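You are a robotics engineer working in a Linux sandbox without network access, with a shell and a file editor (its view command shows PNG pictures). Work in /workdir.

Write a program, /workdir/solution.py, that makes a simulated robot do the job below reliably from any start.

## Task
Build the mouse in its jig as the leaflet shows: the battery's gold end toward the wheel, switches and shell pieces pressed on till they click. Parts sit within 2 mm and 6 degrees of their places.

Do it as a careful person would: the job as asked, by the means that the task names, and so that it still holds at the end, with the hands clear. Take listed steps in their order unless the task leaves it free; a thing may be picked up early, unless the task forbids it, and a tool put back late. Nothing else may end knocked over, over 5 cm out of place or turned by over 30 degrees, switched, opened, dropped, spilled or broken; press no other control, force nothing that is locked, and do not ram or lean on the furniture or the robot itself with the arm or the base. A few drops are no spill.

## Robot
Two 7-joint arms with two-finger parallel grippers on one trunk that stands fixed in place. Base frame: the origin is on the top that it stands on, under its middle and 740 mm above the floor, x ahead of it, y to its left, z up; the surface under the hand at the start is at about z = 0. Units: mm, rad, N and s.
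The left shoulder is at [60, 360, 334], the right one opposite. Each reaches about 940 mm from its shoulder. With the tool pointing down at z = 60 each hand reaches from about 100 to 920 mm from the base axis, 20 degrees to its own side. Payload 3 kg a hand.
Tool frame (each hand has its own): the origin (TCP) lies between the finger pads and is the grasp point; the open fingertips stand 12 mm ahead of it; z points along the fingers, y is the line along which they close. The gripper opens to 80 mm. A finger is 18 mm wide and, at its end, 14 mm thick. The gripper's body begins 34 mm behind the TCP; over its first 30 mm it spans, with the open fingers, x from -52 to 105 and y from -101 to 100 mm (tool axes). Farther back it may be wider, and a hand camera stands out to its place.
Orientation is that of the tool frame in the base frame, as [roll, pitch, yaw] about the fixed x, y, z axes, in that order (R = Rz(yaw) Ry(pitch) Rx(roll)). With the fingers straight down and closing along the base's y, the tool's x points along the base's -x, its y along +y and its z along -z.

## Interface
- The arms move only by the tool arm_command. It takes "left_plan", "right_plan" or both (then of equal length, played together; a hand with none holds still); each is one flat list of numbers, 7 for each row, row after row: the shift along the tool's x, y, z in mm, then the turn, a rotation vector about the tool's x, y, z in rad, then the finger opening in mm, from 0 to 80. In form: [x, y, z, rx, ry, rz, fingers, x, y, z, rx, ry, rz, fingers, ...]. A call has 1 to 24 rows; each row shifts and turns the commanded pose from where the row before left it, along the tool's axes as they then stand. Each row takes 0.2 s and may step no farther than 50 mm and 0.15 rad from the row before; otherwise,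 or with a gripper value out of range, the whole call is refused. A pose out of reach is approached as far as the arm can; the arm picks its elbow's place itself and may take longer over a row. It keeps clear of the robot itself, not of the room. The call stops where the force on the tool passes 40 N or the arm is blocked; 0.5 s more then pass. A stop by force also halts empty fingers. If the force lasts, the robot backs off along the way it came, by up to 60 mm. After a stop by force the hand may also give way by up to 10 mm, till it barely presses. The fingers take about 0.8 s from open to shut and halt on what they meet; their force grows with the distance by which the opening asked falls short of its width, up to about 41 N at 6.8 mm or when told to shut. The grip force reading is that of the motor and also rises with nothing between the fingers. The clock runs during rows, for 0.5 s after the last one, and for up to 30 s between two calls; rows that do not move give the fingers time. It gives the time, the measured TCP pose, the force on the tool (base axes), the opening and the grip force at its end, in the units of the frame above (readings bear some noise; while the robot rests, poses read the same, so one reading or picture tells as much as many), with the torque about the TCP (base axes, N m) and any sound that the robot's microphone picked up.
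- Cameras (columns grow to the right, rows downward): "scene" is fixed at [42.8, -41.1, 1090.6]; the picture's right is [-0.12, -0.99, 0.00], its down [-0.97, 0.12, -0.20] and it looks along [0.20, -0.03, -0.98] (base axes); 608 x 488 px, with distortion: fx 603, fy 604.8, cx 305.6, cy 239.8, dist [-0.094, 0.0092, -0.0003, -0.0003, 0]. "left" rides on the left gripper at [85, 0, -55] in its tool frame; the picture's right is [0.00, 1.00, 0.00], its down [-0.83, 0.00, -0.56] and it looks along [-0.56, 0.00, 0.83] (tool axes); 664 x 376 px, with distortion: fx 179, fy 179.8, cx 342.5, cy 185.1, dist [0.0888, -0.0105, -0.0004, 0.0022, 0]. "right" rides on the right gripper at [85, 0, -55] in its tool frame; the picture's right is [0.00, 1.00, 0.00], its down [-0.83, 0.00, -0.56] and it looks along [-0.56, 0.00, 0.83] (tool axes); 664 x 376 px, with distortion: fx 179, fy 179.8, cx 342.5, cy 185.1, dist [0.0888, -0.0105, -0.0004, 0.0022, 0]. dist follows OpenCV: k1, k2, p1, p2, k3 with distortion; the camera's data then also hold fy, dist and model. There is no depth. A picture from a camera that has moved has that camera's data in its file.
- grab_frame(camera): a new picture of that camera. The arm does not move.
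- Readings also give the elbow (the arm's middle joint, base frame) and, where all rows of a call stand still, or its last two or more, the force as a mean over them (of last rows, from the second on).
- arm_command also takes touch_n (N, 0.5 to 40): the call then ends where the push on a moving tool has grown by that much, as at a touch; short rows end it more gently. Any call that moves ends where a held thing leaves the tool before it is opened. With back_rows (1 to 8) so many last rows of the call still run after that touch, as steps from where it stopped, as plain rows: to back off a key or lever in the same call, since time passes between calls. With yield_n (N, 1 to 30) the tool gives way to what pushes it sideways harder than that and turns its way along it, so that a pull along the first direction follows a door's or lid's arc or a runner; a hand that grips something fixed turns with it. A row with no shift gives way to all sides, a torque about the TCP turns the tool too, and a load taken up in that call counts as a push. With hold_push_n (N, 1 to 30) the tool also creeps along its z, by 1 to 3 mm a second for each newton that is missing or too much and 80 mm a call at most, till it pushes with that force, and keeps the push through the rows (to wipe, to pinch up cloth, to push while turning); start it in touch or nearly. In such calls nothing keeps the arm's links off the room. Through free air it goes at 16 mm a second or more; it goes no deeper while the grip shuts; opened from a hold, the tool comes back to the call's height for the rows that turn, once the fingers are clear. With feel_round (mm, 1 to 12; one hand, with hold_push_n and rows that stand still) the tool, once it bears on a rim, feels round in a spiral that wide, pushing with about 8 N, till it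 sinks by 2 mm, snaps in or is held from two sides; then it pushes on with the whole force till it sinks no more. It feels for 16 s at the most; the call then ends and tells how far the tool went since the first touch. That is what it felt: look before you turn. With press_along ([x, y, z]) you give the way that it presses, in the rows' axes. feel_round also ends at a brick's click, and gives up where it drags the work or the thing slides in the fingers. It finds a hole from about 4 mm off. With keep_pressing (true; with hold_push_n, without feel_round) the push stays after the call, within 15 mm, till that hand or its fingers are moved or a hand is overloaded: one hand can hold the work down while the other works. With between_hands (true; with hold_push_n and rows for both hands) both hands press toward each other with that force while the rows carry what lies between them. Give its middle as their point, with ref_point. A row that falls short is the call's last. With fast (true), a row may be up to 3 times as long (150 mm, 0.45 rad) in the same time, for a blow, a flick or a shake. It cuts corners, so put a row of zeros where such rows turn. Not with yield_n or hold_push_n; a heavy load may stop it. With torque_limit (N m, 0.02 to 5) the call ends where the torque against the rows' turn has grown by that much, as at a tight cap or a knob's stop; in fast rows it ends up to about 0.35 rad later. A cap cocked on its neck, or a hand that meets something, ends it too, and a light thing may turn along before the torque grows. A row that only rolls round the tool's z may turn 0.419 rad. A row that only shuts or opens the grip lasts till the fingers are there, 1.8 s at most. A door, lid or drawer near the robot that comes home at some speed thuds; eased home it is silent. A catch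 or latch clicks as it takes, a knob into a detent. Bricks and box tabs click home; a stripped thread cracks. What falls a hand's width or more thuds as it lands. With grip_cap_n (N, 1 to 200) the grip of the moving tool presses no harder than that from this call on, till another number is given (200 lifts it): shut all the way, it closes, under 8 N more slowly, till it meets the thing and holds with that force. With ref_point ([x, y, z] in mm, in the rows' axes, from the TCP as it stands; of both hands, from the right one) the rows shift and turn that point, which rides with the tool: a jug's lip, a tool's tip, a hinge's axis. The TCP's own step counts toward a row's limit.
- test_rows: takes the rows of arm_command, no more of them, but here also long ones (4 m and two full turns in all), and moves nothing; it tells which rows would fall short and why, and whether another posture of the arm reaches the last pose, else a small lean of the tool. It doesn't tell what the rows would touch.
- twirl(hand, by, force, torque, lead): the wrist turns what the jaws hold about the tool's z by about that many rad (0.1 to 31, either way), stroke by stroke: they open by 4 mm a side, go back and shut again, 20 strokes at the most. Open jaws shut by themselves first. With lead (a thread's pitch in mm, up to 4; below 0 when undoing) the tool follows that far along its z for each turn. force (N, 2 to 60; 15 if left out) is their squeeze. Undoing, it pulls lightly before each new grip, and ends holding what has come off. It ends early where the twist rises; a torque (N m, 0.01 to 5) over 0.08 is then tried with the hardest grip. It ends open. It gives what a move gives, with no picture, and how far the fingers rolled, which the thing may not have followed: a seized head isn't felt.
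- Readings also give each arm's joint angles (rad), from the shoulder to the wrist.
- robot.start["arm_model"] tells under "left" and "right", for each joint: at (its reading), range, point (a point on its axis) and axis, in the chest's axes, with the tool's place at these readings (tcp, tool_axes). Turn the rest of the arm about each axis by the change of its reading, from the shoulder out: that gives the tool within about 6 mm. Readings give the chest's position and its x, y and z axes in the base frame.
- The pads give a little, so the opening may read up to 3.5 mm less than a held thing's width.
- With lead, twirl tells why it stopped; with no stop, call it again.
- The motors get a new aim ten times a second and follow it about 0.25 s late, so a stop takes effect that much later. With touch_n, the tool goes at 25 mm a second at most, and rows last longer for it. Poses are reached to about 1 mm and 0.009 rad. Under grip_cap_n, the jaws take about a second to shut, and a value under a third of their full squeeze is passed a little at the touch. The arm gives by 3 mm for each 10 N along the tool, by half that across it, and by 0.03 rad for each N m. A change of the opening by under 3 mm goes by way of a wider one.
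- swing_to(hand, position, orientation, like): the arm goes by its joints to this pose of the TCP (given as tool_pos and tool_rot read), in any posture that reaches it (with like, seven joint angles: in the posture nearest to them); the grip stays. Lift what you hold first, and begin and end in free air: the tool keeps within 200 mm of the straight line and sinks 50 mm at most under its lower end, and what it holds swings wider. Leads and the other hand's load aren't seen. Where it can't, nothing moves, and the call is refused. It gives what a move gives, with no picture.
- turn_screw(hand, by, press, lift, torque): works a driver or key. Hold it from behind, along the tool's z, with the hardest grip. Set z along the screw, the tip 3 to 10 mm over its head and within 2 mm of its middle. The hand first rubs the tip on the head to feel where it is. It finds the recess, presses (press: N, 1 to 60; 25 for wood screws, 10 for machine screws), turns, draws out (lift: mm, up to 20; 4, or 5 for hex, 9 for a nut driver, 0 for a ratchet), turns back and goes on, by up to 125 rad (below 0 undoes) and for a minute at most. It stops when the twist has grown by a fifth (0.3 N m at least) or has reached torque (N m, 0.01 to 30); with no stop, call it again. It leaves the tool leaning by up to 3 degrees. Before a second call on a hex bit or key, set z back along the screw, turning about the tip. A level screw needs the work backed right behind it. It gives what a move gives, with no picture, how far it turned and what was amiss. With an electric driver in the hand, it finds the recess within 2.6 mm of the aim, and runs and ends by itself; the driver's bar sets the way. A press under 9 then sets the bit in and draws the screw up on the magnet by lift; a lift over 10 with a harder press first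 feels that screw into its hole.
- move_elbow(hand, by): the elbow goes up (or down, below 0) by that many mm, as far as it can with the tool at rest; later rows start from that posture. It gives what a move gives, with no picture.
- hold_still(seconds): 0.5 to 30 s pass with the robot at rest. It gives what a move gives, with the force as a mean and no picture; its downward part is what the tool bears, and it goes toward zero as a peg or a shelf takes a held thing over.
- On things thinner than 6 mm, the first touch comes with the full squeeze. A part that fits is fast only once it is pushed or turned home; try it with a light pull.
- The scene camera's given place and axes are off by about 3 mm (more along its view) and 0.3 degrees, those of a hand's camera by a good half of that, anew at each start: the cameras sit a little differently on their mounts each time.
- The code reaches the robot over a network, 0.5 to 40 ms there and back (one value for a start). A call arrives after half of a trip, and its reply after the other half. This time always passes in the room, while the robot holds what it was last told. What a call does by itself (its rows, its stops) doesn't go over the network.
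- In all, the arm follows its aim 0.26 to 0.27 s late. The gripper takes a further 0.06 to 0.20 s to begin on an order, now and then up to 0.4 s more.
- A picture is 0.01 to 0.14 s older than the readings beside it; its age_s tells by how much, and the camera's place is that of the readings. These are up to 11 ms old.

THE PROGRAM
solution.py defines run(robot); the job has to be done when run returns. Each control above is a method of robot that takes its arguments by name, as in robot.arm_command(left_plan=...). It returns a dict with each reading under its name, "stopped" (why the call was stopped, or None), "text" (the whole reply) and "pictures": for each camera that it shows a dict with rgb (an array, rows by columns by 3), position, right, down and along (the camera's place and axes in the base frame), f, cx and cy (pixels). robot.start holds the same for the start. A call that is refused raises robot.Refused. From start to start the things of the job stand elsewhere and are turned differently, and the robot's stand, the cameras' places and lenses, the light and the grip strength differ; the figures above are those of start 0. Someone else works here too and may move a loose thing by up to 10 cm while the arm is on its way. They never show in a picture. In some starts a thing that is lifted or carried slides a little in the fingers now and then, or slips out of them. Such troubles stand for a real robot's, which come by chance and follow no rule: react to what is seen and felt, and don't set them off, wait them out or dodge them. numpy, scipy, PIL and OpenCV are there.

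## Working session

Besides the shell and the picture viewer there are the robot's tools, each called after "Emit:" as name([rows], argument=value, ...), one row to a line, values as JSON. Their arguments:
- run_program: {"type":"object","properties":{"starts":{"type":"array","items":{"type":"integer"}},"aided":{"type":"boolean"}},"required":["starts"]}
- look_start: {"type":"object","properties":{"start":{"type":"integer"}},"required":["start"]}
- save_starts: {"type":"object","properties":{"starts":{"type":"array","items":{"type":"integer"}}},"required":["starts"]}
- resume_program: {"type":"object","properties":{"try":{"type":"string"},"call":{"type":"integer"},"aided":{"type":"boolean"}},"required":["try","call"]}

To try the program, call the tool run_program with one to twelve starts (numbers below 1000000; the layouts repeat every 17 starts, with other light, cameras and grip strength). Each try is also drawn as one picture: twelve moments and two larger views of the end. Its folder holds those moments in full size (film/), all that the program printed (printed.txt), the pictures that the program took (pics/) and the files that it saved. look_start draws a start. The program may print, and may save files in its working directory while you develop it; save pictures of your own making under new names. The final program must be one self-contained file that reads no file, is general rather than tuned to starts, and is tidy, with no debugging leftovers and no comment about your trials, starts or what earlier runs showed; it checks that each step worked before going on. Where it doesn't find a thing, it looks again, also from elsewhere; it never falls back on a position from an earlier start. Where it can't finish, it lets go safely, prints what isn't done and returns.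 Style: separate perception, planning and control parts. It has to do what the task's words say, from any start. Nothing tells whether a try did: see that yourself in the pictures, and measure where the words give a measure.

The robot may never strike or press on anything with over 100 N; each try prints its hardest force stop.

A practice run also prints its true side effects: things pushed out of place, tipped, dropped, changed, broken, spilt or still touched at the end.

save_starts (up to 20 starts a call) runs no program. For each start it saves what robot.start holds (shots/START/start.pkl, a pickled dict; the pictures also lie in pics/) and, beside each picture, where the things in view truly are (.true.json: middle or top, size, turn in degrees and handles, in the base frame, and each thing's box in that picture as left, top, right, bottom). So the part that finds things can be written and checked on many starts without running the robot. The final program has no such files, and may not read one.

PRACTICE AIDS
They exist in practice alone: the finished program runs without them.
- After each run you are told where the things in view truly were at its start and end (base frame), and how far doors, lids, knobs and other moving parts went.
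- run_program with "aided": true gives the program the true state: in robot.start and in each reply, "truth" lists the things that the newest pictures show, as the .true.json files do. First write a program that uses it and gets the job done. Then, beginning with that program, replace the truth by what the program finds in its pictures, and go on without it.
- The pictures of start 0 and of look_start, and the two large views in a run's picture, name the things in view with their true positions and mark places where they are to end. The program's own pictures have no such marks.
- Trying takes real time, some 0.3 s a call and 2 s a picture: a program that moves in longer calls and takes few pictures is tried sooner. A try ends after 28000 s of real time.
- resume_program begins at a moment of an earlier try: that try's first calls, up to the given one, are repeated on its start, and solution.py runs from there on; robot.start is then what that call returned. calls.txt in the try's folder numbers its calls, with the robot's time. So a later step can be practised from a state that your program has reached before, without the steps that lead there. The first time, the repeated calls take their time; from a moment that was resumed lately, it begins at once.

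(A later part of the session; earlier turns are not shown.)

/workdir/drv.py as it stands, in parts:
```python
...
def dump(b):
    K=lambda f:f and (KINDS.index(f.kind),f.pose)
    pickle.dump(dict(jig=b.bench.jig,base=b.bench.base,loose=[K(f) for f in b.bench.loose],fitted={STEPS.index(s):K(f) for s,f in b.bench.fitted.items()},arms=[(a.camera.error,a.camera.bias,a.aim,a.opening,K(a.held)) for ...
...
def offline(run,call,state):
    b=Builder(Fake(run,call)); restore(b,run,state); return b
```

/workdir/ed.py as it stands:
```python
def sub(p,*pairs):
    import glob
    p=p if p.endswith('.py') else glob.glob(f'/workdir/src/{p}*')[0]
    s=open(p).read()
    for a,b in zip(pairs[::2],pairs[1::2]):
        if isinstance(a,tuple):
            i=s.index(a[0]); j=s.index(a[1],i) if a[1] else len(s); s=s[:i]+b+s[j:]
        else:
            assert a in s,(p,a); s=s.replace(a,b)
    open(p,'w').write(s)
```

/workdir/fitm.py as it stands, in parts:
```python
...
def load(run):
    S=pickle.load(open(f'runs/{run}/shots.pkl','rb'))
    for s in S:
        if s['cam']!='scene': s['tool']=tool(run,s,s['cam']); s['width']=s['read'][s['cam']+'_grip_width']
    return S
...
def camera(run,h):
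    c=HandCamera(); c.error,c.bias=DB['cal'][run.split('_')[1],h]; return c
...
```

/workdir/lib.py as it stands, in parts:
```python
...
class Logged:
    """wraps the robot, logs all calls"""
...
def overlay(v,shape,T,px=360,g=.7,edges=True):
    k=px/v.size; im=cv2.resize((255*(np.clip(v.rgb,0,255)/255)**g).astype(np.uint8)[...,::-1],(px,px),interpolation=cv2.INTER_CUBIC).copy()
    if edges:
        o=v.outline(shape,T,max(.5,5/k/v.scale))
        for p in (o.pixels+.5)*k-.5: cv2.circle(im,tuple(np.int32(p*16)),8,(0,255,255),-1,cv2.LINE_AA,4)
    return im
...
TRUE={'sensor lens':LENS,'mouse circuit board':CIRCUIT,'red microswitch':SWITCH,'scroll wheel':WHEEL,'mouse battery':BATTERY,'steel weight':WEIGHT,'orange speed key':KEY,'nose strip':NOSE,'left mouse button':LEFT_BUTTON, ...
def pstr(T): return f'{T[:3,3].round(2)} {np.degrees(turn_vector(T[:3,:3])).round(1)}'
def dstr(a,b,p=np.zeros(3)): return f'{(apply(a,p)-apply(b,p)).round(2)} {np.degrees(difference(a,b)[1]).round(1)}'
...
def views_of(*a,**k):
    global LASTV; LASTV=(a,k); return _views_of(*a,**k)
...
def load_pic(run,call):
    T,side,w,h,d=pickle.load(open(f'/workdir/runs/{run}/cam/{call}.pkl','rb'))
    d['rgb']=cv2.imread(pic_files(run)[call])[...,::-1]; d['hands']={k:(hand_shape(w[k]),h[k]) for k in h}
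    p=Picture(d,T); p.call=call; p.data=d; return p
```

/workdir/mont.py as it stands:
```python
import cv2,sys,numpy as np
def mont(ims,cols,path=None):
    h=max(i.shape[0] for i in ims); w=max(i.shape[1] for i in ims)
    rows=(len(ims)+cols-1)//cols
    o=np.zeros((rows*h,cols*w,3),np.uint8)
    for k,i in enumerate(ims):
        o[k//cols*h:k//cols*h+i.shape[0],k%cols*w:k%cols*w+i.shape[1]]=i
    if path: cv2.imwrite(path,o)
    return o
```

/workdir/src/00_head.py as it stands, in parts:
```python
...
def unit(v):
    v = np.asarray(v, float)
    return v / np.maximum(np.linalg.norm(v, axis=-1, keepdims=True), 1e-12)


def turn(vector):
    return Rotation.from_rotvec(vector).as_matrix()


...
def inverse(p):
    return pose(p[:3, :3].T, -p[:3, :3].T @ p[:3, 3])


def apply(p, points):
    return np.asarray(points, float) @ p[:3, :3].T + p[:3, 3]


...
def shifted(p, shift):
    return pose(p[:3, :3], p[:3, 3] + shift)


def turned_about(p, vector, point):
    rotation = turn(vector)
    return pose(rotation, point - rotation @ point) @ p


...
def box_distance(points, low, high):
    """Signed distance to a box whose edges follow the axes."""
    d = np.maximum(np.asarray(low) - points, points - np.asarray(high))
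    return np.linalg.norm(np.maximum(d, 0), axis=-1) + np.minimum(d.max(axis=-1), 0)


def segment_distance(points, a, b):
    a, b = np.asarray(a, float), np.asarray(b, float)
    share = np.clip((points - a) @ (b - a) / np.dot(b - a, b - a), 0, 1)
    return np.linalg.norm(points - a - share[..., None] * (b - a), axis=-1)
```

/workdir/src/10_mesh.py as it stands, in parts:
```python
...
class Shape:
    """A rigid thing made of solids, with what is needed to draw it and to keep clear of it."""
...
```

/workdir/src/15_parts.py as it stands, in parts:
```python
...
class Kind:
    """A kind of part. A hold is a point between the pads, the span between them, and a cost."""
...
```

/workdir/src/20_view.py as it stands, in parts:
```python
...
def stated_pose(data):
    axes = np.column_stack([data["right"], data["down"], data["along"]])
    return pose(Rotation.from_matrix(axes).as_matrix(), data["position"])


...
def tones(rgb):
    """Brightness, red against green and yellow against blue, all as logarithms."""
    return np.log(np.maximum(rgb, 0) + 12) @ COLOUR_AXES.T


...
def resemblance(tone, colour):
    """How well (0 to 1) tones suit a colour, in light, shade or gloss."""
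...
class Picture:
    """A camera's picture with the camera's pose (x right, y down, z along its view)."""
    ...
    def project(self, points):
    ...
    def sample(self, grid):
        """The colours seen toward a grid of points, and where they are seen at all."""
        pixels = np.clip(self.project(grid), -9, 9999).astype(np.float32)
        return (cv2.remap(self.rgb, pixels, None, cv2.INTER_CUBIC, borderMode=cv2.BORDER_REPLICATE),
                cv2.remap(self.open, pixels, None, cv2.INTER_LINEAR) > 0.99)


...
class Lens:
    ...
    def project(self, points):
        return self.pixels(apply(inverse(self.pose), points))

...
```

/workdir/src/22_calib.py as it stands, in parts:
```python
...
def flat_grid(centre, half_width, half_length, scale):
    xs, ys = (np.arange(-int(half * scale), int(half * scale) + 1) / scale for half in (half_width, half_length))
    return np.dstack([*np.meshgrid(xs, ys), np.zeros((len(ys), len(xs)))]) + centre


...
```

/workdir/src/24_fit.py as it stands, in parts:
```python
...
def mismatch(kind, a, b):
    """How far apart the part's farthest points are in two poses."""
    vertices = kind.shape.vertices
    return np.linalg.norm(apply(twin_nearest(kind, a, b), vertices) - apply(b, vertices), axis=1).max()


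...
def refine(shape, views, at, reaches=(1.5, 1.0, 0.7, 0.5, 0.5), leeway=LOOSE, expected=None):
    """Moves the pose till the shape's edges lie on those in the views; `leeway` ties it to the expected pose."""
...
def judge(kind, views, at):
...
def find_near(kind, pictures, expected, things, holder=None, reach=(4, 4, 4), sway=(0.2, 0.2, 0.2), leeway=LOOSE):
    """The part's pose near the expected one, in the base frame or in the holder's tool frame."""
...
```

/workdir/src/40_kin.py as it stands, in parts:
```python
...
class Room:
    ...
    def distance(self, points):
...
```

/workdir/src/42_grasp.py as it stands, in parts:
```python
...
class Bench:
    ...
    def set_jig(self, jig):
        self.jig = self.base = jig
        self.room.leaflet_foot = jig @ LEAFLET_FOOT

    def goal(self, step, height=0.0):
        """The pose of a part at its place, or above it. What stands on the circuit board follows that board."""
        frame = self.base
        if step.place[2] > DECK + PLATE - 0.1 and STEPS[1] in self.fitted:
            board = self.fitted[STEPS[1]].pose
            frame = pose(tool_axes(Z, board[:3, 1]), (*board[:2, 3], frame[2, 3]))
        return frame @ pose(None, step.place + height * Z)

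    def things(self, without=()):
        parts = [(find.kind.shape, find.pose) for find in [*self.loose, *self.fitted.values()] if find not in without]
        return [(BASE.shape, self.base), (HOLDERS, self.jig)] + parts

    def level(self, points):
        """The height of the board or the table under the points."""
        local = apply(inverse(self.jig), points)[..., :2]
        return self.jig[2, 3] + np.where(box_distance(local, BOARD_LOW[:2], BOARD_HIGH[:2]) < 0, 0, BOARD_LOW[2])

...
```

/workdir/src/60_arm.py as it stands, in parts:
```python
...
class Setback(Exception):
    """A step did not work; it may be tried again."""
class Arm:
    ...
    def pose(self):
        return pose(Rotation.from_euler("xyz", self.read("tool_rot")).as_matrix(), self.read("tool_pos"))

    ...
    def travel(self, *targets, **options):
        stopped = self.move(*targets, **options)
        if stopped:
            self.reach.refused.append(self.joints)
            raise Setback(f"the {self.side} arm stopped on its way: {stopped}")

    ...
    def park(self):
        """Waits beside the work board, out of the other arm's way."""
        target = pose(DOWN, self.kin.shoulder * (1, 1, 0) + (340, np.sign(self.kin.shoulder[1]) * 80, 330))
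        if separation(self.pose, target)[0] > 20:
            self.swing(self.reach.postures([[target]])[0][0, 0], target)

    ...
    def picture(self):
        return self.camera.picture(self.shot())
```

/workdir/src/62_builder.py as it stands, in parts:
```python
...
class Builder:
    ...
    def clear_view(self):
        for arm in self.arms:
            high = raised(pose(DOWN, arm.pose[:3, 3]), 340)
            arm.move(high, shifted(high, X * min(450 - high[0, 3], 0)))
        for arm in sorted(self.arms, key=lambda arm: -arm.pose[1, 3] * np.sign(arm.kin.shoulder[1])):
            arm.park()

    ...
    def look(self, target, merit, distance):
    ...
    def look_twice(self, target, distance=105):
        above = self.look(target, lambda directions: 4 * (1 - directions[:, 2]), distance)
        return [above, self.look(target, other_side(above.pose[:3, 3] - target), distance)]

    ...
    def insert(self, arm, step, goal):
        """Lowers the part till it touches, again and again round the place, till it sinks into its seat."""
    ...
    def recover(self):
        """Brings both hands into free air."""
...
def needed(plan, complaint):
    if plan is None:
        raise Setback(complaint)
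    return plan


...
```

View /workdir/v/a.jpg

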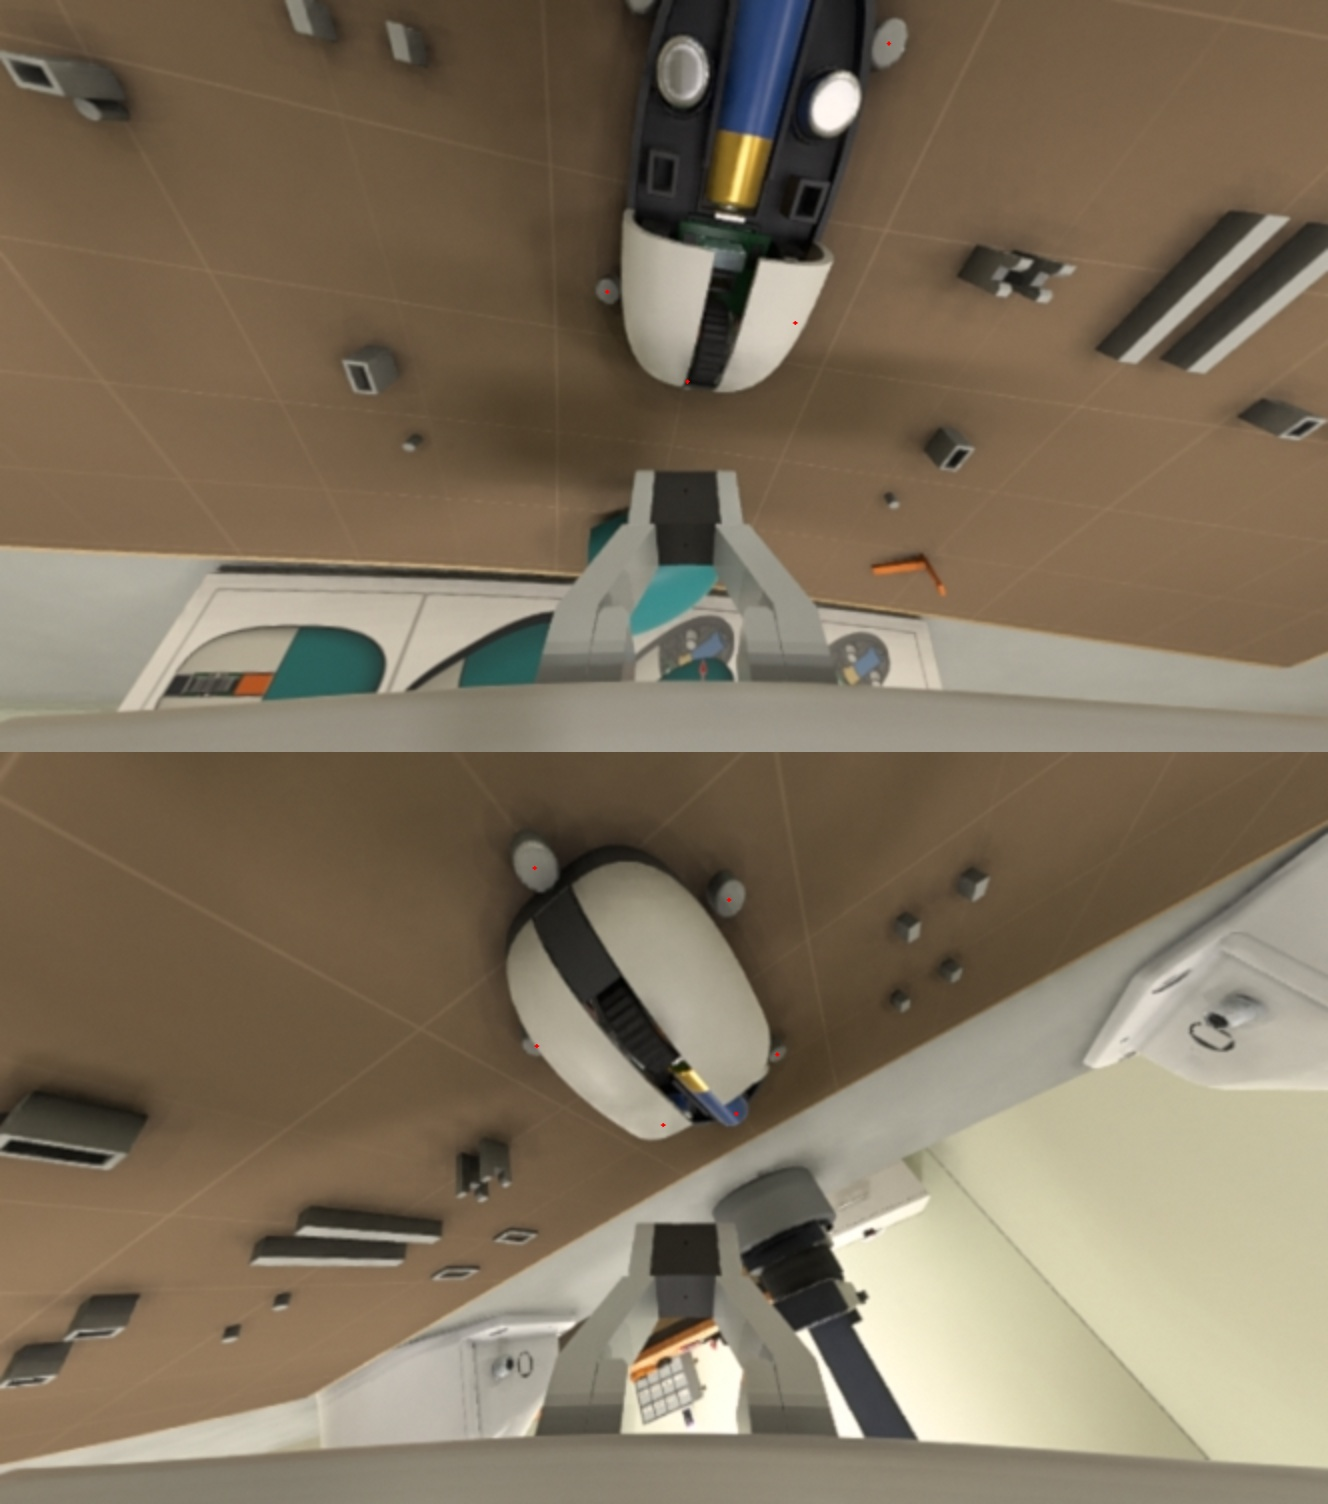

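```bash
cd /workdir && cat > t.py <<'E'
from drv import *
import lib
run='025_start10'
b=offline(run,710,710)
fl=(1, 1, 0.01, 1e-4, 1e-4, 0.03)
def asm(steps):
    return Kind('mouse',Shape([(BASE.shape.vertices,BASE.shape.triangles,BASE.shape.colours)]+[(s.kind.shape.vertices+s.place,s.kind.shape.triangles,s.kind.shape.colours) for s in steps]),[])
T=[]
for cs,n in (((697,700),11),((707,710),12),((707,710),11),((738,741),13),((738,741),12)):
    P=[load_pic(run,c) for c in cs]; t=time.time()
    k=asm([s for s in STEPS[:n] if s.kind is not KEY])
    f=find_near(k,P,b.bench.base,[(HOLDERS,b.bench.jig)]+[(s.kind.shape,b.bench.goal(s)) for s in STEPS[n:12 if cs[0]<720 else 13]],reach=(3.5,3.5,0),sway=(0,0,0),leeway=fl)
    print(cs,n,pstr(inverse(b.bench.jig)@f.pose),f.quality,time.time()-t)
    if (cs[0],n)==(707,12): T+=lib.TILES
b=offline(run,664,658); arm=b.arms[1]
P=[load_pic(run,c) for c in (663,664)]
for lw in ((2, 0.5, 2, 0.01, 0.1, 0.01),LOOSE):
  for sway,reach in (((0.1, 0.4, 0.1),(4,2,4)),((0.2, 0.4, 0.2),(5,4,5))):
    f=find_near(arm.held.kind,P,arm.held.pose,b.bench.things(),arm.side,reach,sway,lw); print(dstr(inverse(arm.held.pose)@f.pose,np.eye(4),STEPS[11].foot),f.evidence,f.quality)
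  T+=lib.TILES
mont([cv2.resize(t,(400,400)) for t in T],3,'v/a.jpg')
E
python t.py
```

```text
(697, 700) 11 [-2.61  0.38 -0.03] [ 0.   0.  -1.2] 0.3259860662226784 0.7977766990661621
(707, 710) 12 [-2.31  0.35 -0.03] [ 0.  0. -1.] 0.37081281973018193 0.7766201496124268
(707, 710) 11 [-0.17  0.27 -0.03] [ 0.  -0.  -0.4] 0.35571361864194384 0.7022662162780762
(738, 741) 13 [ 0.27  0.82 -0.04] [ 0.  -0.  -0.8] 0.48489975576399547 0.8144042491912842
(738, 741) 12 [ 0.52  0.92 -0.03] [ 0.  -0.  -0.2] 0.4379810440925497 0.7701754570007324
[ 2.43 -1.22  0.59] [-1.1 -3.2  0.1] 119.79435537841684 0.47351001646769303
[ 2.43 -1.22  0.59] [-1.1 -3.2  0.1] 119.7943554832166 0.47351001688193395
[ 2.41 -1.3   0.71] [-1.4 -3.3 -0.1] 119.17347485507338 0.4734143247035632
[ 2.41 -1.3   0.71] [-1.4 -3.3 -0.1] 119.17347485507338 0.4734143247035632
```

View /workdir/v/a.jpg

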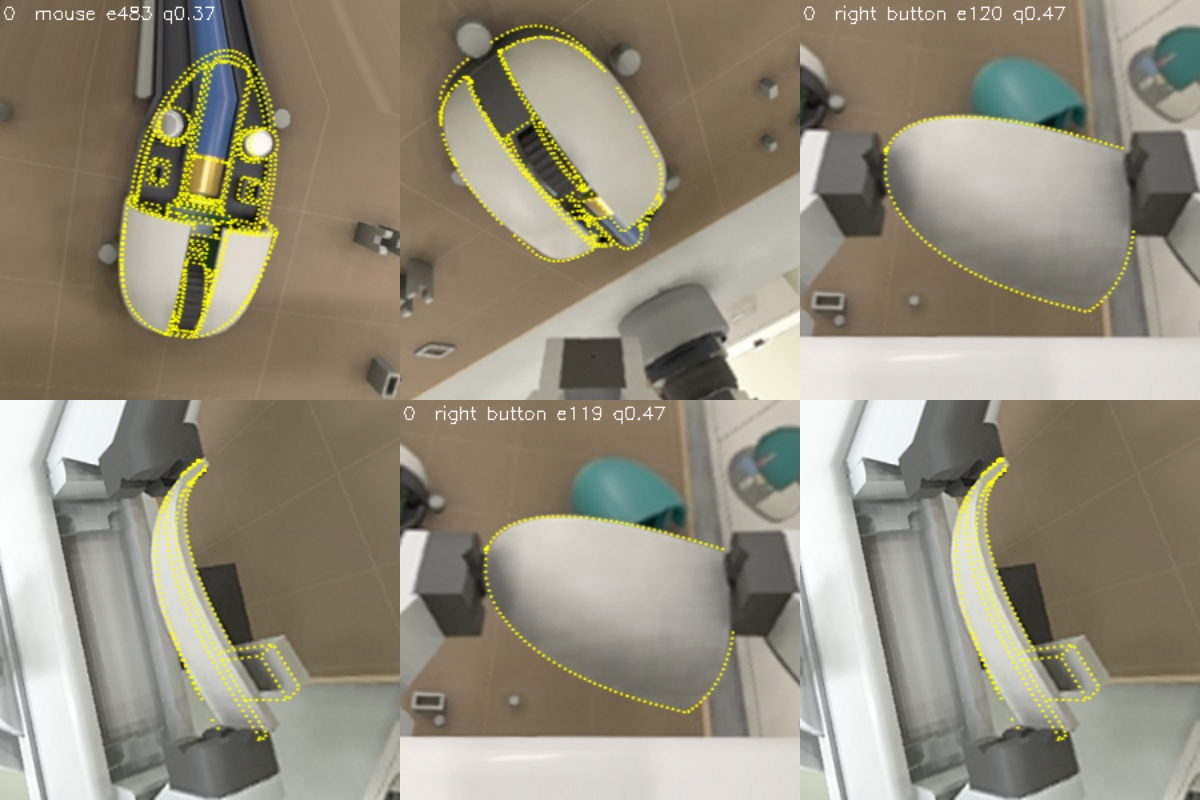

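```bash
cd /workdir && cat > t.py <<'E'
from drv import *
import lib
run='025_start10'
T=[]
b=offline(run,664,658); arm=b.arms[1]; k=arm.held.kind
P=[load_pic(run,c) for c in (663,664)]
c=arm.held.centre
V=views_of(P,c,45,arm.side,b.bench.things())
res=[]
for a in np.arange(-.3,.31,.05):
  for dz in(-2,0,2):
    at=shifted(turned_about(arm.held.pose,Y*a,Z*10),Z*dz)
    at=refine(k.shape,V,at,(3,2,1.6,1,.7,.5))
    f=judge(k,V,at); res.append(f)
res.sort(key=lambda f:-f.evidence)
last=[]
for f in res:
    if any(mismatch(k,f.pose,g.pose)<.4 for g in last): continue
    last.append(f); print(dstr(inverse(arm.held.pose)@f.pose,np.eye(4),STEPS[11].foot),round(f.evidence),[round(judge(k,[v],f.pose).evidence) for v in V])
f=find_near(k,P[1:],arm.held.pose,b.bench.things(),arm.side,(4,4,4),(.1,.4,.1)); print('only2',dstr(inverse(arm.held.pose)@f.pose,np.eye(4),STEPS[11].foot),f.evidence,[round(judge(k,[v],f.pose).evidence) for v in V])
for g in (last[0],f): T+=[overlay(v,k.shape,g.pose,550) for v in V]
mont(T,2,'v/a.jpg')
E
python t.py
```

```text
[ 1.11 -1.35  0.  ] [-1.1 -1.1 -0.8] 106 [78, 134]
[ 0.33 -1.08 -0.9 ] [ 1.2 -2.5 -3.4] 103 [81, 124]
[-1.11 -1.4   0.55] [-3.  10.1 -1. ] 100 [60, 141]
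[-0.75 -1.35 -0.11] [-2.1  6.  -1.2] 98 [68, 129]
[-0.84 -1.39  0.02] [-2.2  6.8 -1.2] 98 [67, 130]
[ 1.05 -0.64 -0.25] [-0.2 -2.2 -1.6] 98 [71, 126]
[-0.63 -1.3  -0.25] [-1.9  4.9 -1.1] 98 [71, 125]
[-0.46 -1.24 -0.49] [-1.6  3.1 -1. ] 98 [76, 119]
[-0.57 -1.26 -0.35] [-1.8  4.2 -1. ] 96 [73, 119]
[-1.06 -1.39  0.4 ] [-2.8  9.3 -1.1] 96 [61, 130]
[-0.33 -1.25 -0.74] [-1.2  1.1 -1.2] 95 [81, 109]
[ 0.67 -1.62  0.47] [-1.5  2.2 -1.7] 92 [65, 120]
[ 1.11 -0.31 -0.12] [-0.5 -1.2 -0.6] 92 [66, 118]
[ 1.12  0.29 -0.16] [-0.3 -1.2 -0.2] 92 [60, 125]
[-0.29 -1.02  1.65] [-5.3 11.   1.3] 91 [40, 141]
[-0.23 -1.02  1.04] [-4.2  8.2  0.8] 90 [48, 133]
[-0.3  -1.05  1.42] [-4.8 10.   1. ] 90 [42, 137]
[-0.07 -0.97  0.97] [-4.1  7.1  0.9] 87 [50, 125]
[ 0.75 -0.7  -1.22] [ 1.5 -5.4 -3. ] 75 [73, 76]
[ 1.63 -0.51 -0.59] [ 1.  -6.5 -2.5] 70 [73, 68]
[ 0.03 -1.04 -1.25] [-0.6 -2.4 -0.9] 69 [81, 57]
[ 1.08 -0.53 -1.46] [ 1.9 -7.7 -2.8] 68 [70, 67]
[ 0.7  -0.77 -1.9 ] [ 2.1 -7.5 -2.6] 66 [65, 66]
[ 1.55 -0.3  -2.64] [  4.  -11.2  -3. ] 49 [50, 47]
only2 [ 2.26  0.95 -1.84] [-1.1 -1.2 -0.1] 123.05035128054367 [13, 123]
```

View /workdir/v/a.jpg

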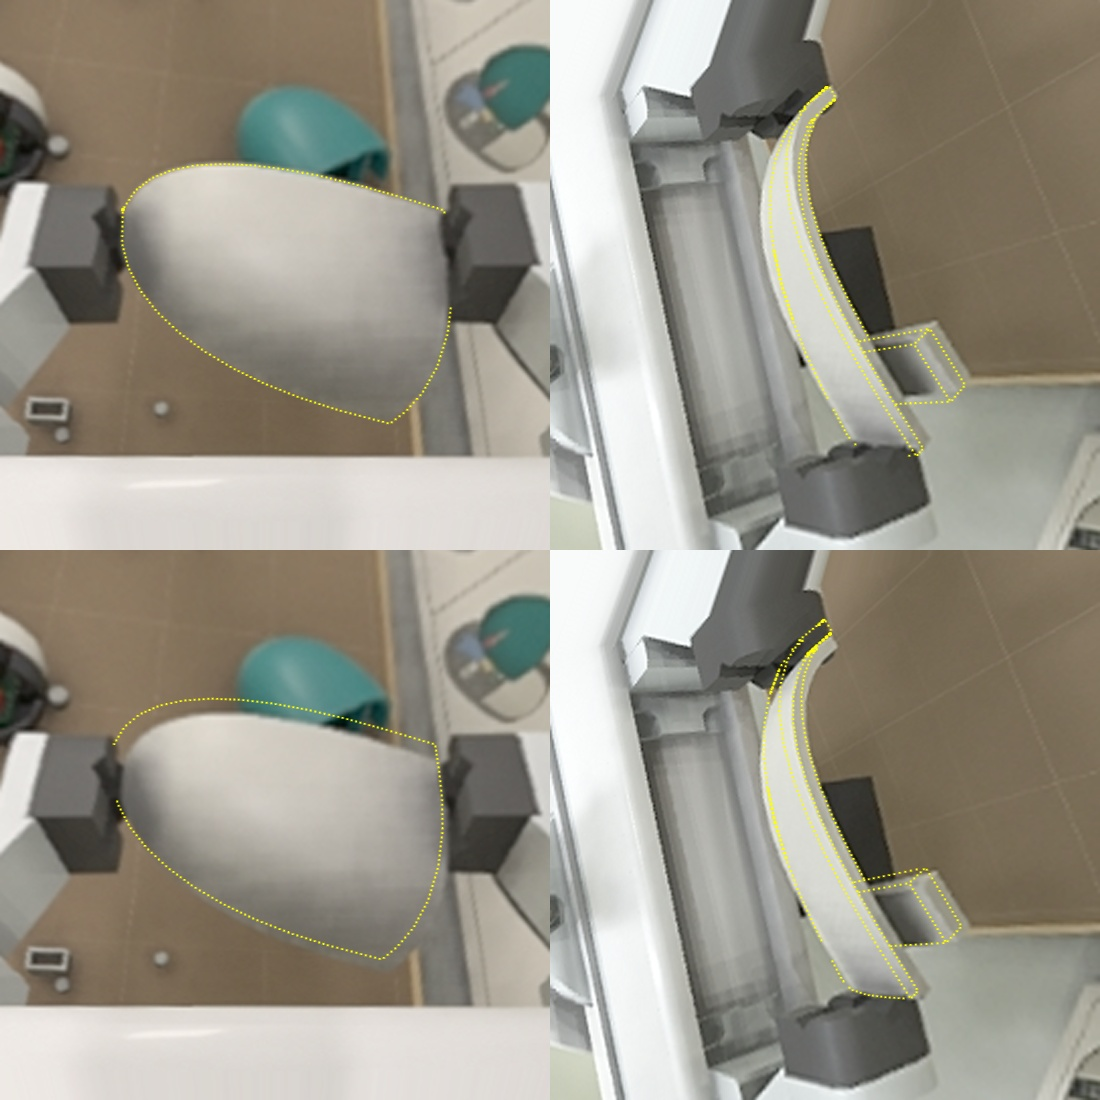

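```bash
cd /workdir && for r in runs/*; do echo -n "$(basename $r):$(ls $r/pics | grep -c png) "; done; echo; ls; ls shots/0 shots/0/pics; python - <<'E'
import cv2
from mont import mont
mont([cv2.resize(cv2.imread(f'shots/{i}/pics/000_scene.png'),(304,244)) for i in range(17)],5,'v/a.jpg')
E
df -h . | tail -1
```

```text
002_start17:3 003_start0:20 004_start0:64 005_start10:104 005_start13:95 006_start12:25 007_start0:4 007_start10:4 007_start13:4 008_start10:35 008_start13:35 009_start10:5 010_start10:4 010_start2:4 011_start10:18 012_start10:21 013_start10:48 014_start10:41 015_start10:3 016_start10:16 017_start10:55 018_start10:3 019_start10:8 020_start10:18 021_start10:14 022_start10:9 023_start10:26 024_start10:49 025_start10:15 
__pycache__
cam.py
db.pkl
dev.py
dev_a.py
drv.py
ed.py
fitm.py
fv.py
lg.py
lib.py
mdl.py
mont.py
pics
runs
shots
solution.py
src
start0
t.py
t1.py
t10.py
t11.py
t2.py
t3.py
t4.py
t5.py
t6.py
t7.py
t8.py
t9.py
v
vw.py
shots/0:
pics
start.pkl

shots/0/pics:
000_left.json
000_left.png
000_left.true.json
000_right.json
000_right.png
000_right.true.json
000_scene.json
000_scene.png
000_scene.true.json
/dev/vda        252G  2.0G   80G   3% /
```

View /workdir/v/a.jpg

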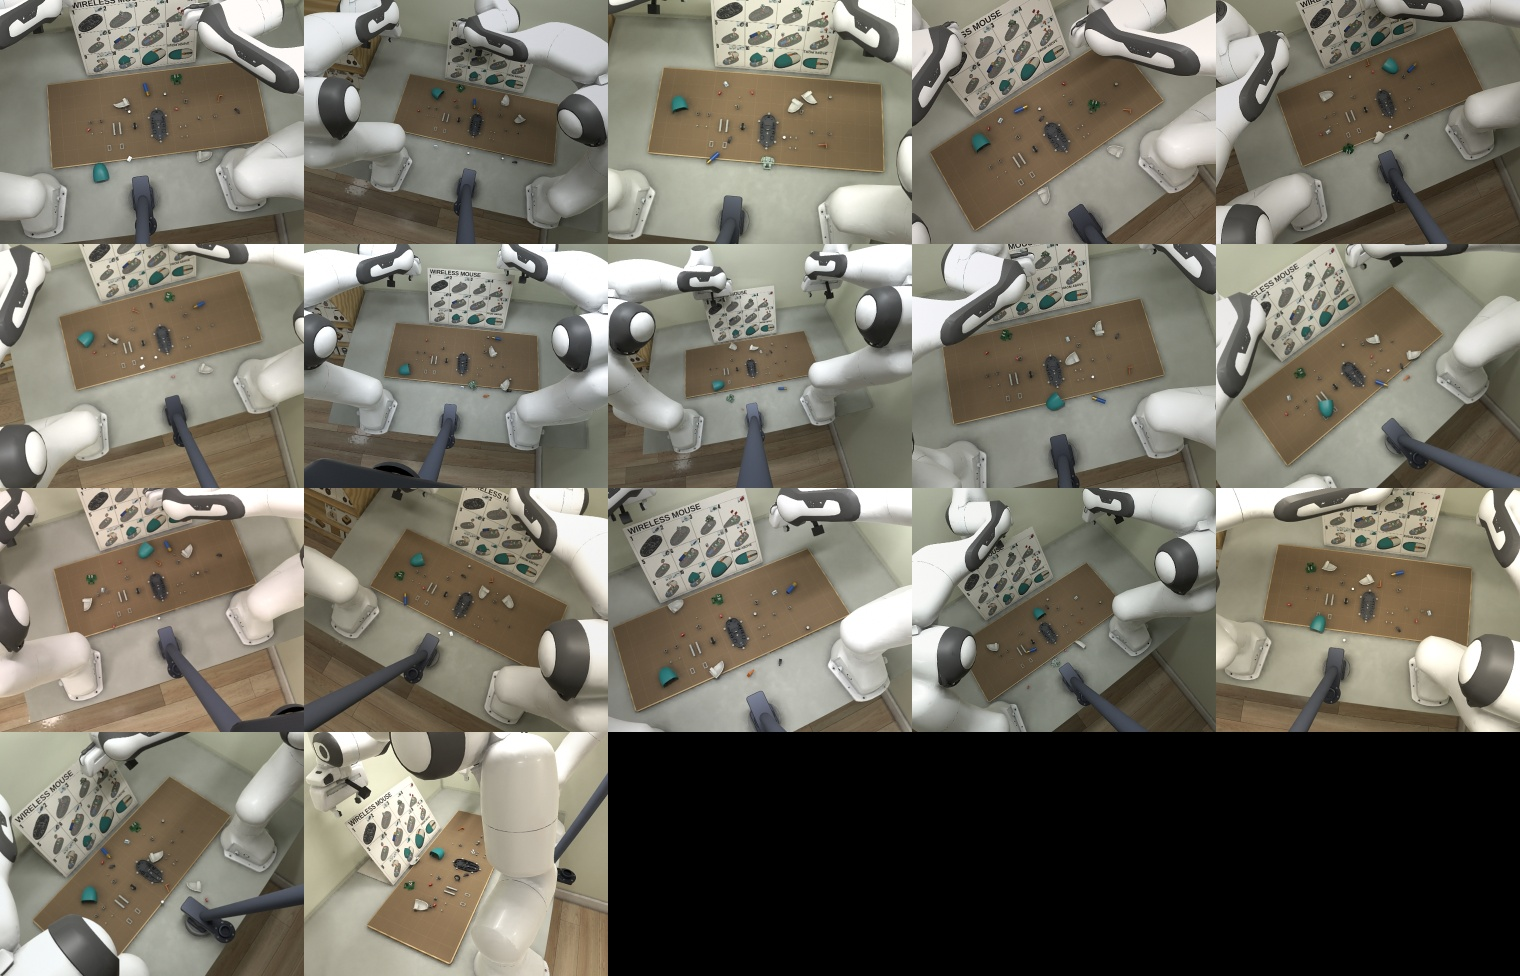

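Emit:
save_starts(starts=[17,18,19,20,21,22,23,24,25,26,27,28,29,30,31,32,33,34,35,36])

```text
shots/17: start.pkl, pics/000_scene.true.json, pics/000_right.true.json, pics/000_left.true.json
shots/18: start.pkl, pics/000_scene.true.json, pics/000_right.true.json, pics/000_left.true.json
shots/19: start.pkl, pics/000_scene.true.json, pics/000_right.true.json, pics/000_left.true.json
shots/20: start.pkl, pics/000_scene.true.json, pics/000_right.true.json, pics/000_left.true.json
shots/21: start.pkl, pics/000_scene.true.json, pics/000_right.true.json, pics/000_left.true.json
shots/22: start.pkl, pics/000_scene.true.json, pics/000_right.true.json, pics/000_left.true.json
shots/23: start.pkl, pics/000_scene.true.json, pics/000_right.true.json, pics/000_left.true.json
shots/24: start.pkl, pics/000_scene.true.json, pics/000_right.true.json, pics/000_left.true.json
shots/25: start.pkl, pics/000_scene.true.json, pics/000_right.true.json, pics/000_left.true.json
shots/26: start.pkl, pics/000_scene.true.json, pics/000_right.true.json, pics/000_left.true.json
shots/27: start.pkl, pics/000_scene.true.json, pics/000_right.true.json, pics/000_left.true.json
shots/28: start.pkl, pics/000_scene.true.json, pics/000_right.true.json, pics/000_left.true.json
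shots/29: start.pkl, pics/000_scene.true.json, pics/000_right.true.json, pics/000_left.true.json
shots/30: start.pkl, pics/000_scene.true.json, pics/000_right.true.json, pics/000_left.true.json
shots/31: start.pkl, pics/000_scene.true.json, pics/000_right.true.json, pics/000_left.true.json
shots/32: start.pkl, pics/000_scene.true.json, pics/000_right.true.json, pics/000_left.true.json
shots/33: start.pkl, pics/000_scene.true.json, pics/000_right.true.json, pics/000_left.true.json
shots/34: start.pkl, pics/000_scene.true.json, pics/000_right.true.json, pics/000_left.true.json
shots/35: start.pkl, pics/000_scene.true.json, pics/000_right.true.json, pics/000_left.true.json
shots/36: start.pkl, pics/000_scene.true.json, pics/000_right.true.json, pics/000_left.true.json
```

```bash
cd /workdir && cat > src/26_survey.py <<'E'
def find_jig(picture):
    """The rough pose of the dark oval base on the brown board, or None."""
    grid = flat_grid((400, 0, -BOARD_LOW[2]), 450, 700, 0.5)
    rgb, seen = picture.sample(grid)
    tone = tones(cv2.GaussianBlur(rgb, (0, 0), 1)) - picture.cast
    dark, brown = (resemblance(tone, colour) * seen for colour in (DARK, BROWN))
    best = 0, None, None
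    for heading in np.arange(0, np.pi, np.pi / 36):
        radius = np.linalg.norm(flat_grid(0, 90, 90, 0.5) @ turn(Z * heading) / (29, 57, 1), axis=2)
        inside, ring = np.float32(radius < 1), np.float32(np.abs(radius - 1.3) < 0.2)
        score = cv2.filter2D(dark, -1, inside / inside.sum()) * cv2.filter2D(brown, -1, ring / ring.sum()) ** 2
        if score.max() > best[0]:
            best = score.max(), grid.reshape(-1, 3)[score.argmax()], heading
    score, middle, heading = best
    if score < 0.2:
        return None
    jigs = [pose(turn(Z * (heading + flip + more)), middle) for flip in (0, np.pi) for more in np.arange(-20, 21) / 100]
    points, votes = grid[::2, ::2, :], ((brown - 0.3) * seen)[::2, ::2]
    return max(jigs, key=lambda jig: votes[box_distance(apply(inverse(jig), points - Z), BOARD_LOW, BOARD_HIGH) < 0].sum())
E
python - <<'E'
from ed import sub
sub('15',"CREAM, CLEAR = range(11)","CREAM, CLEAR, BROWN = range(12)")
sub('20',"CLEAR: (-0.07, -0.1, -0.35, 9)}","CLEAR: (-0.07, -0.1, -0.35, 9), BROWN: (*BOARD_TINT, -0.6, 0.6)}")
E
cat > t.py <<'E'
from drv import *
import json
for i in range(37):
    s=pickle.load(open(f'shots/{i}/start.pkl','rb')); tr=json.load(open(f'shots/{i}/pics/000_scene.true.json'))
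    tr=tr if isinstance(tr,list) else tr['things']
    c=[t for t in tr if 'base' in t['name']][0]['centre']; o=f'{i} {c}'
    for cam in('scene','left','right'):
        d=s['pictures'][cam]; t=time.time(); p=Picture(d,stated_pose(d)); j=find_jig(p)
        o+=' | '+('None' if j is None else f'{(j[:2,3]-c[:2]).round()} {np.degrees(np.arctan2(j[1,0],j[0,0])):.0f}')
        if cam=='scene': o+=f' {p.cast}'
    print(o,round(time.time()-t,1))
E
sleep 20; python t.py
```

```text
0 [250.0, -85.0, 19.0] | [-4. -1.] -90 [ 4.59 -0.01  0.05] | [396. 599.] 29 | [ 384. -203.] 64 1.6
1 [300.0, 15.0, 19.0] | [-2.  3.] -90 [ 4.35 -0.03  0.04] | [ 550. -249.] 91 | [550.  13.] 79 1.7
2 [300.0, -85.0, 19.0] | [2. 1.] -89 [ 4.76 -0.02  0.09] | [394. 251.] -46 | [ 392. -253.] 49 1.6
3 [300.0, -85.0, 19.0] | [2. 5.] -89 [4.55 0.01 0.07] | [394. 569.] -154 | [28. -1.] 164 1.7
4 [250.0, -85.0, 19.0] | [6. 1.] -89 [4.38 0.   0.09] | None | [ 458. -291.] 1 1.6
5 [300.0, -35.0, 19.0] | [ 0. -3.] -91 [ 4.71 -0.    0.07] | [386. 555.] 41 | [ 422. -207.] 16 1.6Traceback (most recent call last):
  File "/workdir/t.py", line 6, in <module>
    c=[t for t in tr if 'base' in t['name']][0]['centre']; o=f'{i} {c}'
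      ~~~~~~~~~~~~~~~~~~~~~~~~~~~~~~~~~~~~~~^^^
IndexError: list index out of range
```

```bash
cd /workdir && python - <<'E'
from ed import sub
sub('26',"    if score < 0.2:","    print(round(float(score),2),end=' ')\n    if score < 0.2:")
sub('t.py',"""c=[t for t in tr if 'base' in t['name']][0]['centre']""","""c=np.array([t for t in tr if 'work board' in t['name']][0]['centre'])-(50,0,0)""")
E
python t.py
```

```text
0.95 0.27 0.21 0 [250. -85.  15.] | [-4. -1.] -90 [ 4.59 -0.01  0.05] | [396. 599.] 29 | [ 384. -203.] 64 1.8
0.94 0.41 0.42 1 [300.  15.  15.] | [-2.  3.] -90 [ 4.35 -0.03  0.04] | [ 550. -249.] 91 | [550.  13.] 79 1.7
0.95 0.36 0.31 2 [300. -85.  15.] | [2. 1.] -89 [ 4.76 -0.02  0.09] | [394. 251.] -46 | [ 392. -253.] 49 1.6
0.94 0.34 0.41 3 [300. -85.  15.] | [2. 5.] -89 [4.55 0.01 0.07] | [394. 569.] -154 | [28. -1.] 164 1.6
0.95 0.07 0.44 4 [250. -85.  15.] | [6. 1.] -89 [4.38 0.   0.09] | None | [ 458. -291.] 1 1.6
0.95 0.4 0.38 5 [300. -35.  15.] | [ 0. -3.] -91 [ 4.71 -0.    0.07] | [386. 555.] 41 | [ 422. -207.] 16 1.8Traceback (most recent call last):
  File "/workdir/t.py", line 6, in <module>
    c=np.array([t for t in tr if 'work board' in t['name']][0]['centre'])-(50,0,0); o=f'{i} {c}'
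               ~~~~~~~~~~~~~~~~~~~~~~~~~~~~~~~~~~~~~~~~~~~~^^^
IndexError: list index out of range
```

```bash
cd /workdir && cat > truth.py <<'E'
import json,glob,numpy as np
def layout(i):
    out=[]
    for j in (i%17,i%17+17,i%17+34):
        for f in glob.glob(f'/workdir/shots/{j}/pics/*.true.json'):
            tr=json.load(open(f)); tr=tr if isinstance(tr,list) else tr['things']
            for t in tr:
                if 'centre' in t and not any(o['name']==t['name'] and np.linalg.norm(np.subtract(o['centre'],t['centre']))<5 for o in out): out.append(t)
    return out
E
python - <<'E'
from truth import *
for i in range(17): print(i,len(layout(i)),end='; ')
from ed import sub
sub('t.py',"import json","import json\nfrom truth import layout","    tr=tr if isinstance(tr,list) else tr['things']","    tr=layout(i)","range(37)","range(6,37)","('scene','left','right')","('scene',)")
E
python t.py
```

```text
0 16; 1 16; 2 16; 3 16; 4 15; 5 15; 6 12; 7 16; 8 16; 9 16; 10 16; 11 16; 12 16; 13 16; 14 16; 15 16; 16 16; Traceback (most recent call last):
  File "/workdir/t.py", line 7, in <module>
    c=np.array([t for t in tr if 'work board' in t['name']][0]['centre'])-(50,0,0); o=f'{i} {c}'
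               ~~~~~~~~~~~~~~~~~~~~~~~~~~~~~~~~~~~~~~~~~~~~^^^
IndexError: list index out of range
```

```bash
cd /workdir && python - <<'E'
from truth import *
for i in (4,5,6): print(i,[(t['name'][-8:],t['centre']) for t in layout(i)])
from ed import sub
sub('t.py',"'work board' in t['name']][0]['centre'])-(50,0,0)","'wheel' in t['name']][0]['centre'])-(5,85,0)")
E
python t.py
```

```text
4 [('sor lens', [232.0, 169.0, 20.0]), ('it board', [136.0, 118.0, 21.0]), ('l weight', [406.0, 7.0, 19.0]), ('l weight', [157.0, -64.0, 19.0]), ('ll wheel', [255.0, 0.0, 26.0]), (' battery', [348.0, -244.0, 19.0]), ('roswitch', [393.0, -88.0, 17.0]), ('se strip', [97.0, -111.0, 4.0]), ('peed key', [437.0, -79.0, 16.0]), ('e button', [370.0, 121.0, 20.0]), ('e button', [132.0, -4.0, 11.0]), ('lm cover', [378.0, -165.0, 28.0]), (' leaflet', [581.0, -117.0, 133.0]), ('rk board', [300.0, -85.0, 15.0]), ('use base', [250.0, -85.0, 19.0])]
5 [('sor lens', [215.0, 77.0, 20.0]), ('it board', [467.0, -107.0, 21.0]), ('l weight', [237.0, 15.0, 19.0]), ('l weight', [248.0, 70.0, 19.0]), ('ll wheel', [305.0, 50.0, 26.0]), (' battery', [402.0, -214.0, 19.0]), ('roswitch', [321.0, 251.0, 17.0]), ('se strip', [453.0, -23.0, 16.0]), ('peed key', [447.0, 43.0, 16.0]), ('e button', [352.0, 166.0, 28.0]), ('e button', [139.0, -170.0, 8.0]), ('lm cover', [387.0, 264.0, 28.0]), (' leaflet', [624.0, -32.0, 133.0]), ('rk board', [350.0, -35.0, 15.0]), ('use base', [300.0, -35.0, 19.0])]
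6 [('sor lens', [180.0, -44.0, 8.0]), ('it board', [193.0, -96.0, 21.0]), ('l weight', [463.0, -159.0, 19.0]), ('ll wheel', [305.0, 50.0, 26.0]), (' battery', [462.0, -205.0, 19.0]), ('roswitch', [414.0, 170.0, 17.0]), ('se strip', [182.0, -279.0, 4.0]), ('peed key', [146.0, -169.0, 2.0]), ('e button', [380.0, -184.0, 20.0]), ('e button', [209.0, -258.0, 20.0]), ('lm cover', [233.0, 259.0, 28.0]), (' leaflet', [625.0, -35.0, 133.0])]
0.94 6 [300. -35.  26.] | [6. 3.] -91 [ 4.59 -0.04  0.01] 1.6
0.93 7 [300. -35.  26.] | [12.  1.] -89 [ 4.56 -0.03  0.02] 1.7
0.93 8 [300. -35.  26.] | [ 2. -9.] -89 [ 4.52 -0.02  0.06] 1.7
0.94 9 [300. -35.  26.] | [ 2. -1.] -89 [ 4.62 -0.01  0.08] 1.7
0.95 10 [250. -35.  26.] | [ 6. -1.] -91 [4.7  0.05 0.1 ] 1.7
0.93 11 [250. -35.  26.] | [2. 1.] -89 [4.46 0.01 0.11] 1.7
0.95 12 [300. -35.  26.] | [-2.  1.] -90 [ 4.67 -0.    0.05] 1.7
0.95 13 [250. -35.  26.] | [ 2. -5.] -89 [ 4.38 -0.03  0.05] 1.7
0.94 14 [250. -85.  26.] | [-2.  1.] -89 [4.62 0.02 0.14] 1.7
0.93 15 [250. -35.  26.] | [ 4. -3.] -90 [ 4.59 -0.01  0.06] 1.7
0.92 16 [300.  15.  26.] | [  8. -11.] -89 [4.85 0.01 0.09] 1.6
0.95 17 [250. -85.  26.] | [2. 3.] -89 [ 4.64 -0.08 -0.01] 1.6
0.95 18 [300.  15.  26.] | [ 2. -1.] -91 [ 4.49 -0.02  0.07] 1.6
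0.94 19 [300. -85.  26.] | [ 0. -3.] -91 [4.5  0.01 0.12] 1.7
0.94 20 [300. -85.  26.] | [2. 1.] -91 [4.56 0.   0.12] 1.7
0.89 21 [250. -85.  26.] | [4. 5.] -89 [ 4.37 -0.04  0.05] 1.7
0.94 22 [300. -35.  26.] | [ 2. -7.] -90 [ 4.43 -0.01  0.05] 1.8
0.93 23 [300. -35.  26.] | [4. 9.] -89 [ 4.62 -0.04  0.04] 1.7
0.95 24 [300. -35.  26.] | [2. 3.] -91 [4.69 0.02 0.1 ] 1.7
0.94 25 [300. -35.  26.] | [0. 1.] -91 [ 4.69 -0.04  0.  ] 1.8
0.92 26 [300. -35.  26.] | [ 6. -1.] -89 [ 4.45 -0.05  0.01] 1.7
0.93 27 [250. -35.  26.] | [-4. -5.] -91 [ 4.64 -0.02  0.11] 1.7
0.96 28 [250. -35.  26.] | [ 6. -1.] -91 [ 4.53 -0.08 -0.01] 1.7
0.94 29 [300. -35.  26.] | [ 6. -3.] -90 [4.64 0.02 0.14] 1.7
0.94 30 [250. -35.  26.] | [10.  5.] -89 [ 4.44 -0.01  0.07] 1.7
0.95 31 [250. -85.  26.] | [4. 3.] -89 [ 4.52 -0.01  0.04] 1.8
0.9 32 [250. -35.  26.] | [4. 1.] -89 [ 4.4  -0.08  0.03] 1.8
0.94 33 [300.  15.  26.] | [-2.  5.] -89 [4.7  0.02 0.11] 1.8
0.94 34 [250. -85.  26.] | [-6. -5.] -91 [4.56 0.04 0.13] 1.7
0.95 35 [300.  15.  26.] | [ 2. -1.] -91 [ 4.46 -0.05  0.03] 1.8
0.95 36 [300. -85.  26.] | [6. 3.] -89 [ 4.56 -0.01  0.06] 1.8
```

```bash
cd /workdir && python - <<'E'
from ed import sub
sub('26',"    print(round(float(score),2),end=' ')\n    if score < 0.2:","    if score < 0.55:")
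sub('40',"self.leaflet_foot = pose(None, (470, 15, 0))","self.leaflet_foot = None",
("        x, y, z = np.moveaxis(apply(inverse(self.leaflet_foot)","        for sx, sy, sz"),
'''        drum = np.maximum(np.hypot(points[..., 0], points[..., 1]) - 55, points[..., 2] - 95)
        gaps = [drum, box_distance(points, (-110, -28, 86), (82, 28, 116)),
                segment_distance(points, (0, 0, 110), (-230, 0, 900)) - 28]
        if self.leaflet_foot is None:
            gaps.append(np.maximum(points[..., 2] - LEAFLET_TOP, 450 - points[..., 0]))
        else:
            x, y, z = np.moveaxis(apply(inverse(self.leaflet_foot), points), -1, 0)
            gaps += [np.maximum.reduce([0.566 * z - 0.824 * x, z - LEAFLET_TOP, np.abs(y) - 265]), 190 - x, y + 635]
''')
sub('15',"WHEEL_STAND =","LEAFLET_TOP = 268.0\nWHEEL_STAND =")
sub('62',"    def calibrate(self, arm):",'''    def overviews(self):
        """Pictures of the whole table: from the scene camera, then from each hand held high."""
        data = self.robot.grab_frame(camera="scene")["pictures"]["scene"]
        yield Picture(data, stated_pose(data))
        for arm in self.arms:
            arm.travel(pose(turn(Y * 0.4) @ DOWN, arm.aim[:3, 3] * (0.9, 0.25, 1)))
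            picture = arm.picture()
            arm.park()
            yield picture

    def find_board(self):
        """Finds the jig, and by its pins the true places of the hands' cameras."""
        self.clear_view()
        self.bench.set_jig(needed(next((jig for jig in map(find_jig, self.overviews()) if jig is not None), None),
                                  "the jig was not found"))
        self.bench.set_jig(needed(find_jig(self.look(self.bench.jig[:3, 3], from_above, 200)), "the jig was not found"))
        for arm in self.arms:
            arm.other.park()
            if self.calibrate(arm) < 15:
                raise Setback("the jig's pins were not found")

    def calibrate(self, arm):''',
"        readings = dict(robot.start)\n","        self.robot, readings = robot, dict(robot.start)\n",
"def other_side(",'''def from_above(directions):
    return 4 * (1 - directions[:, 2])


def other_side(''',
"self.look(target, lambda directions: 4 * (1 - directions[:, 2]), distance)","self.look(target, from_above, distance)",
"        self.bench.set_jig(jig)\n        return sightings","        self.bench.set_jig(jig)\n        print('  calibrated', arm.side, sightings, pstr(jig), pstr(arm.camera.error))\n        return sightings")
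E
cat > dev_b.py <<'E'
import sys; sys.path.insert(0,'/workdir')
from drv import *
def well_seen(p,pts):
    u=p.project(pts); J=np.stack([p.project(pts+X)-u,p.project(pts+Y)-u],-1); ray=unit(p.pose[:3,3]-pts)
    return (np.abs(np.linalg.det(J))>.45)&(ray[:,2]>.55)&(u[:,0]>8)&(u[:,0]<656)&(u[:,1]>8)&(u[:,1]<232)
def run(robot):
    robot=Logged(robot); b=Builder(robot); t0=time.time(); c0=time.process_time()
    b.find_board(); dump(b); info=dict(state=robot.n,over=[],close=[])
    print(robot.n,time.time()-t0,time.process_time()-c0)
    pts=apply(b.bench.jig,flat_grid((0,-50,0),390,280,.05).reshape(-1,3)); pts[:,2]=b.bench.level(pts)
    pts=pts[(pts[:,0]>-10)&(b.bench.room.distance(pts+5*Z)>0)]; tr=[]
    while len(pts)>12 and len(info['over'])<14:
        n=np.array([len(x) for x in cKDTree(pts).query_ball_point(pts,110)]); target=pts[n.argmax()]
        try:
            p=b.look(target,from_above,180); info['over'].append(robot.n); pts=pts[~well_seen(p,pts)]
            for t in robot.last['truth']:
                if t['name'] in TRUE and not any(np.linalg.norm(np.subtract(o['centre'],t['centre']))<3 and o['name']==t['name'] for o in tr): tr.append(t)
        except Setback as e: print('!!',e,target); b.recover()
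        pts=pts[np.linalg.norm(pts-target,axis=1)>50]
    print(len(info['over']),'overviews',len(tr),'parts',robot.n,time.time()-t0)
    tr.sort(key=lambda t:t['centre'][1])
    for t in tr:
        try: P=b.look_twice(np.array(t['centre'])); info['close'].append((t,[p.call for p in P]))
        except Setback as e: print('!!',e,t['name']); b.recover()
    pickle.dump(info,open('info.pkl','wb')); print(robot.n,time.time()-t0,time.process_time()-c0)
E
cp dev_b.py solution.py
```

```text
(no output)
```

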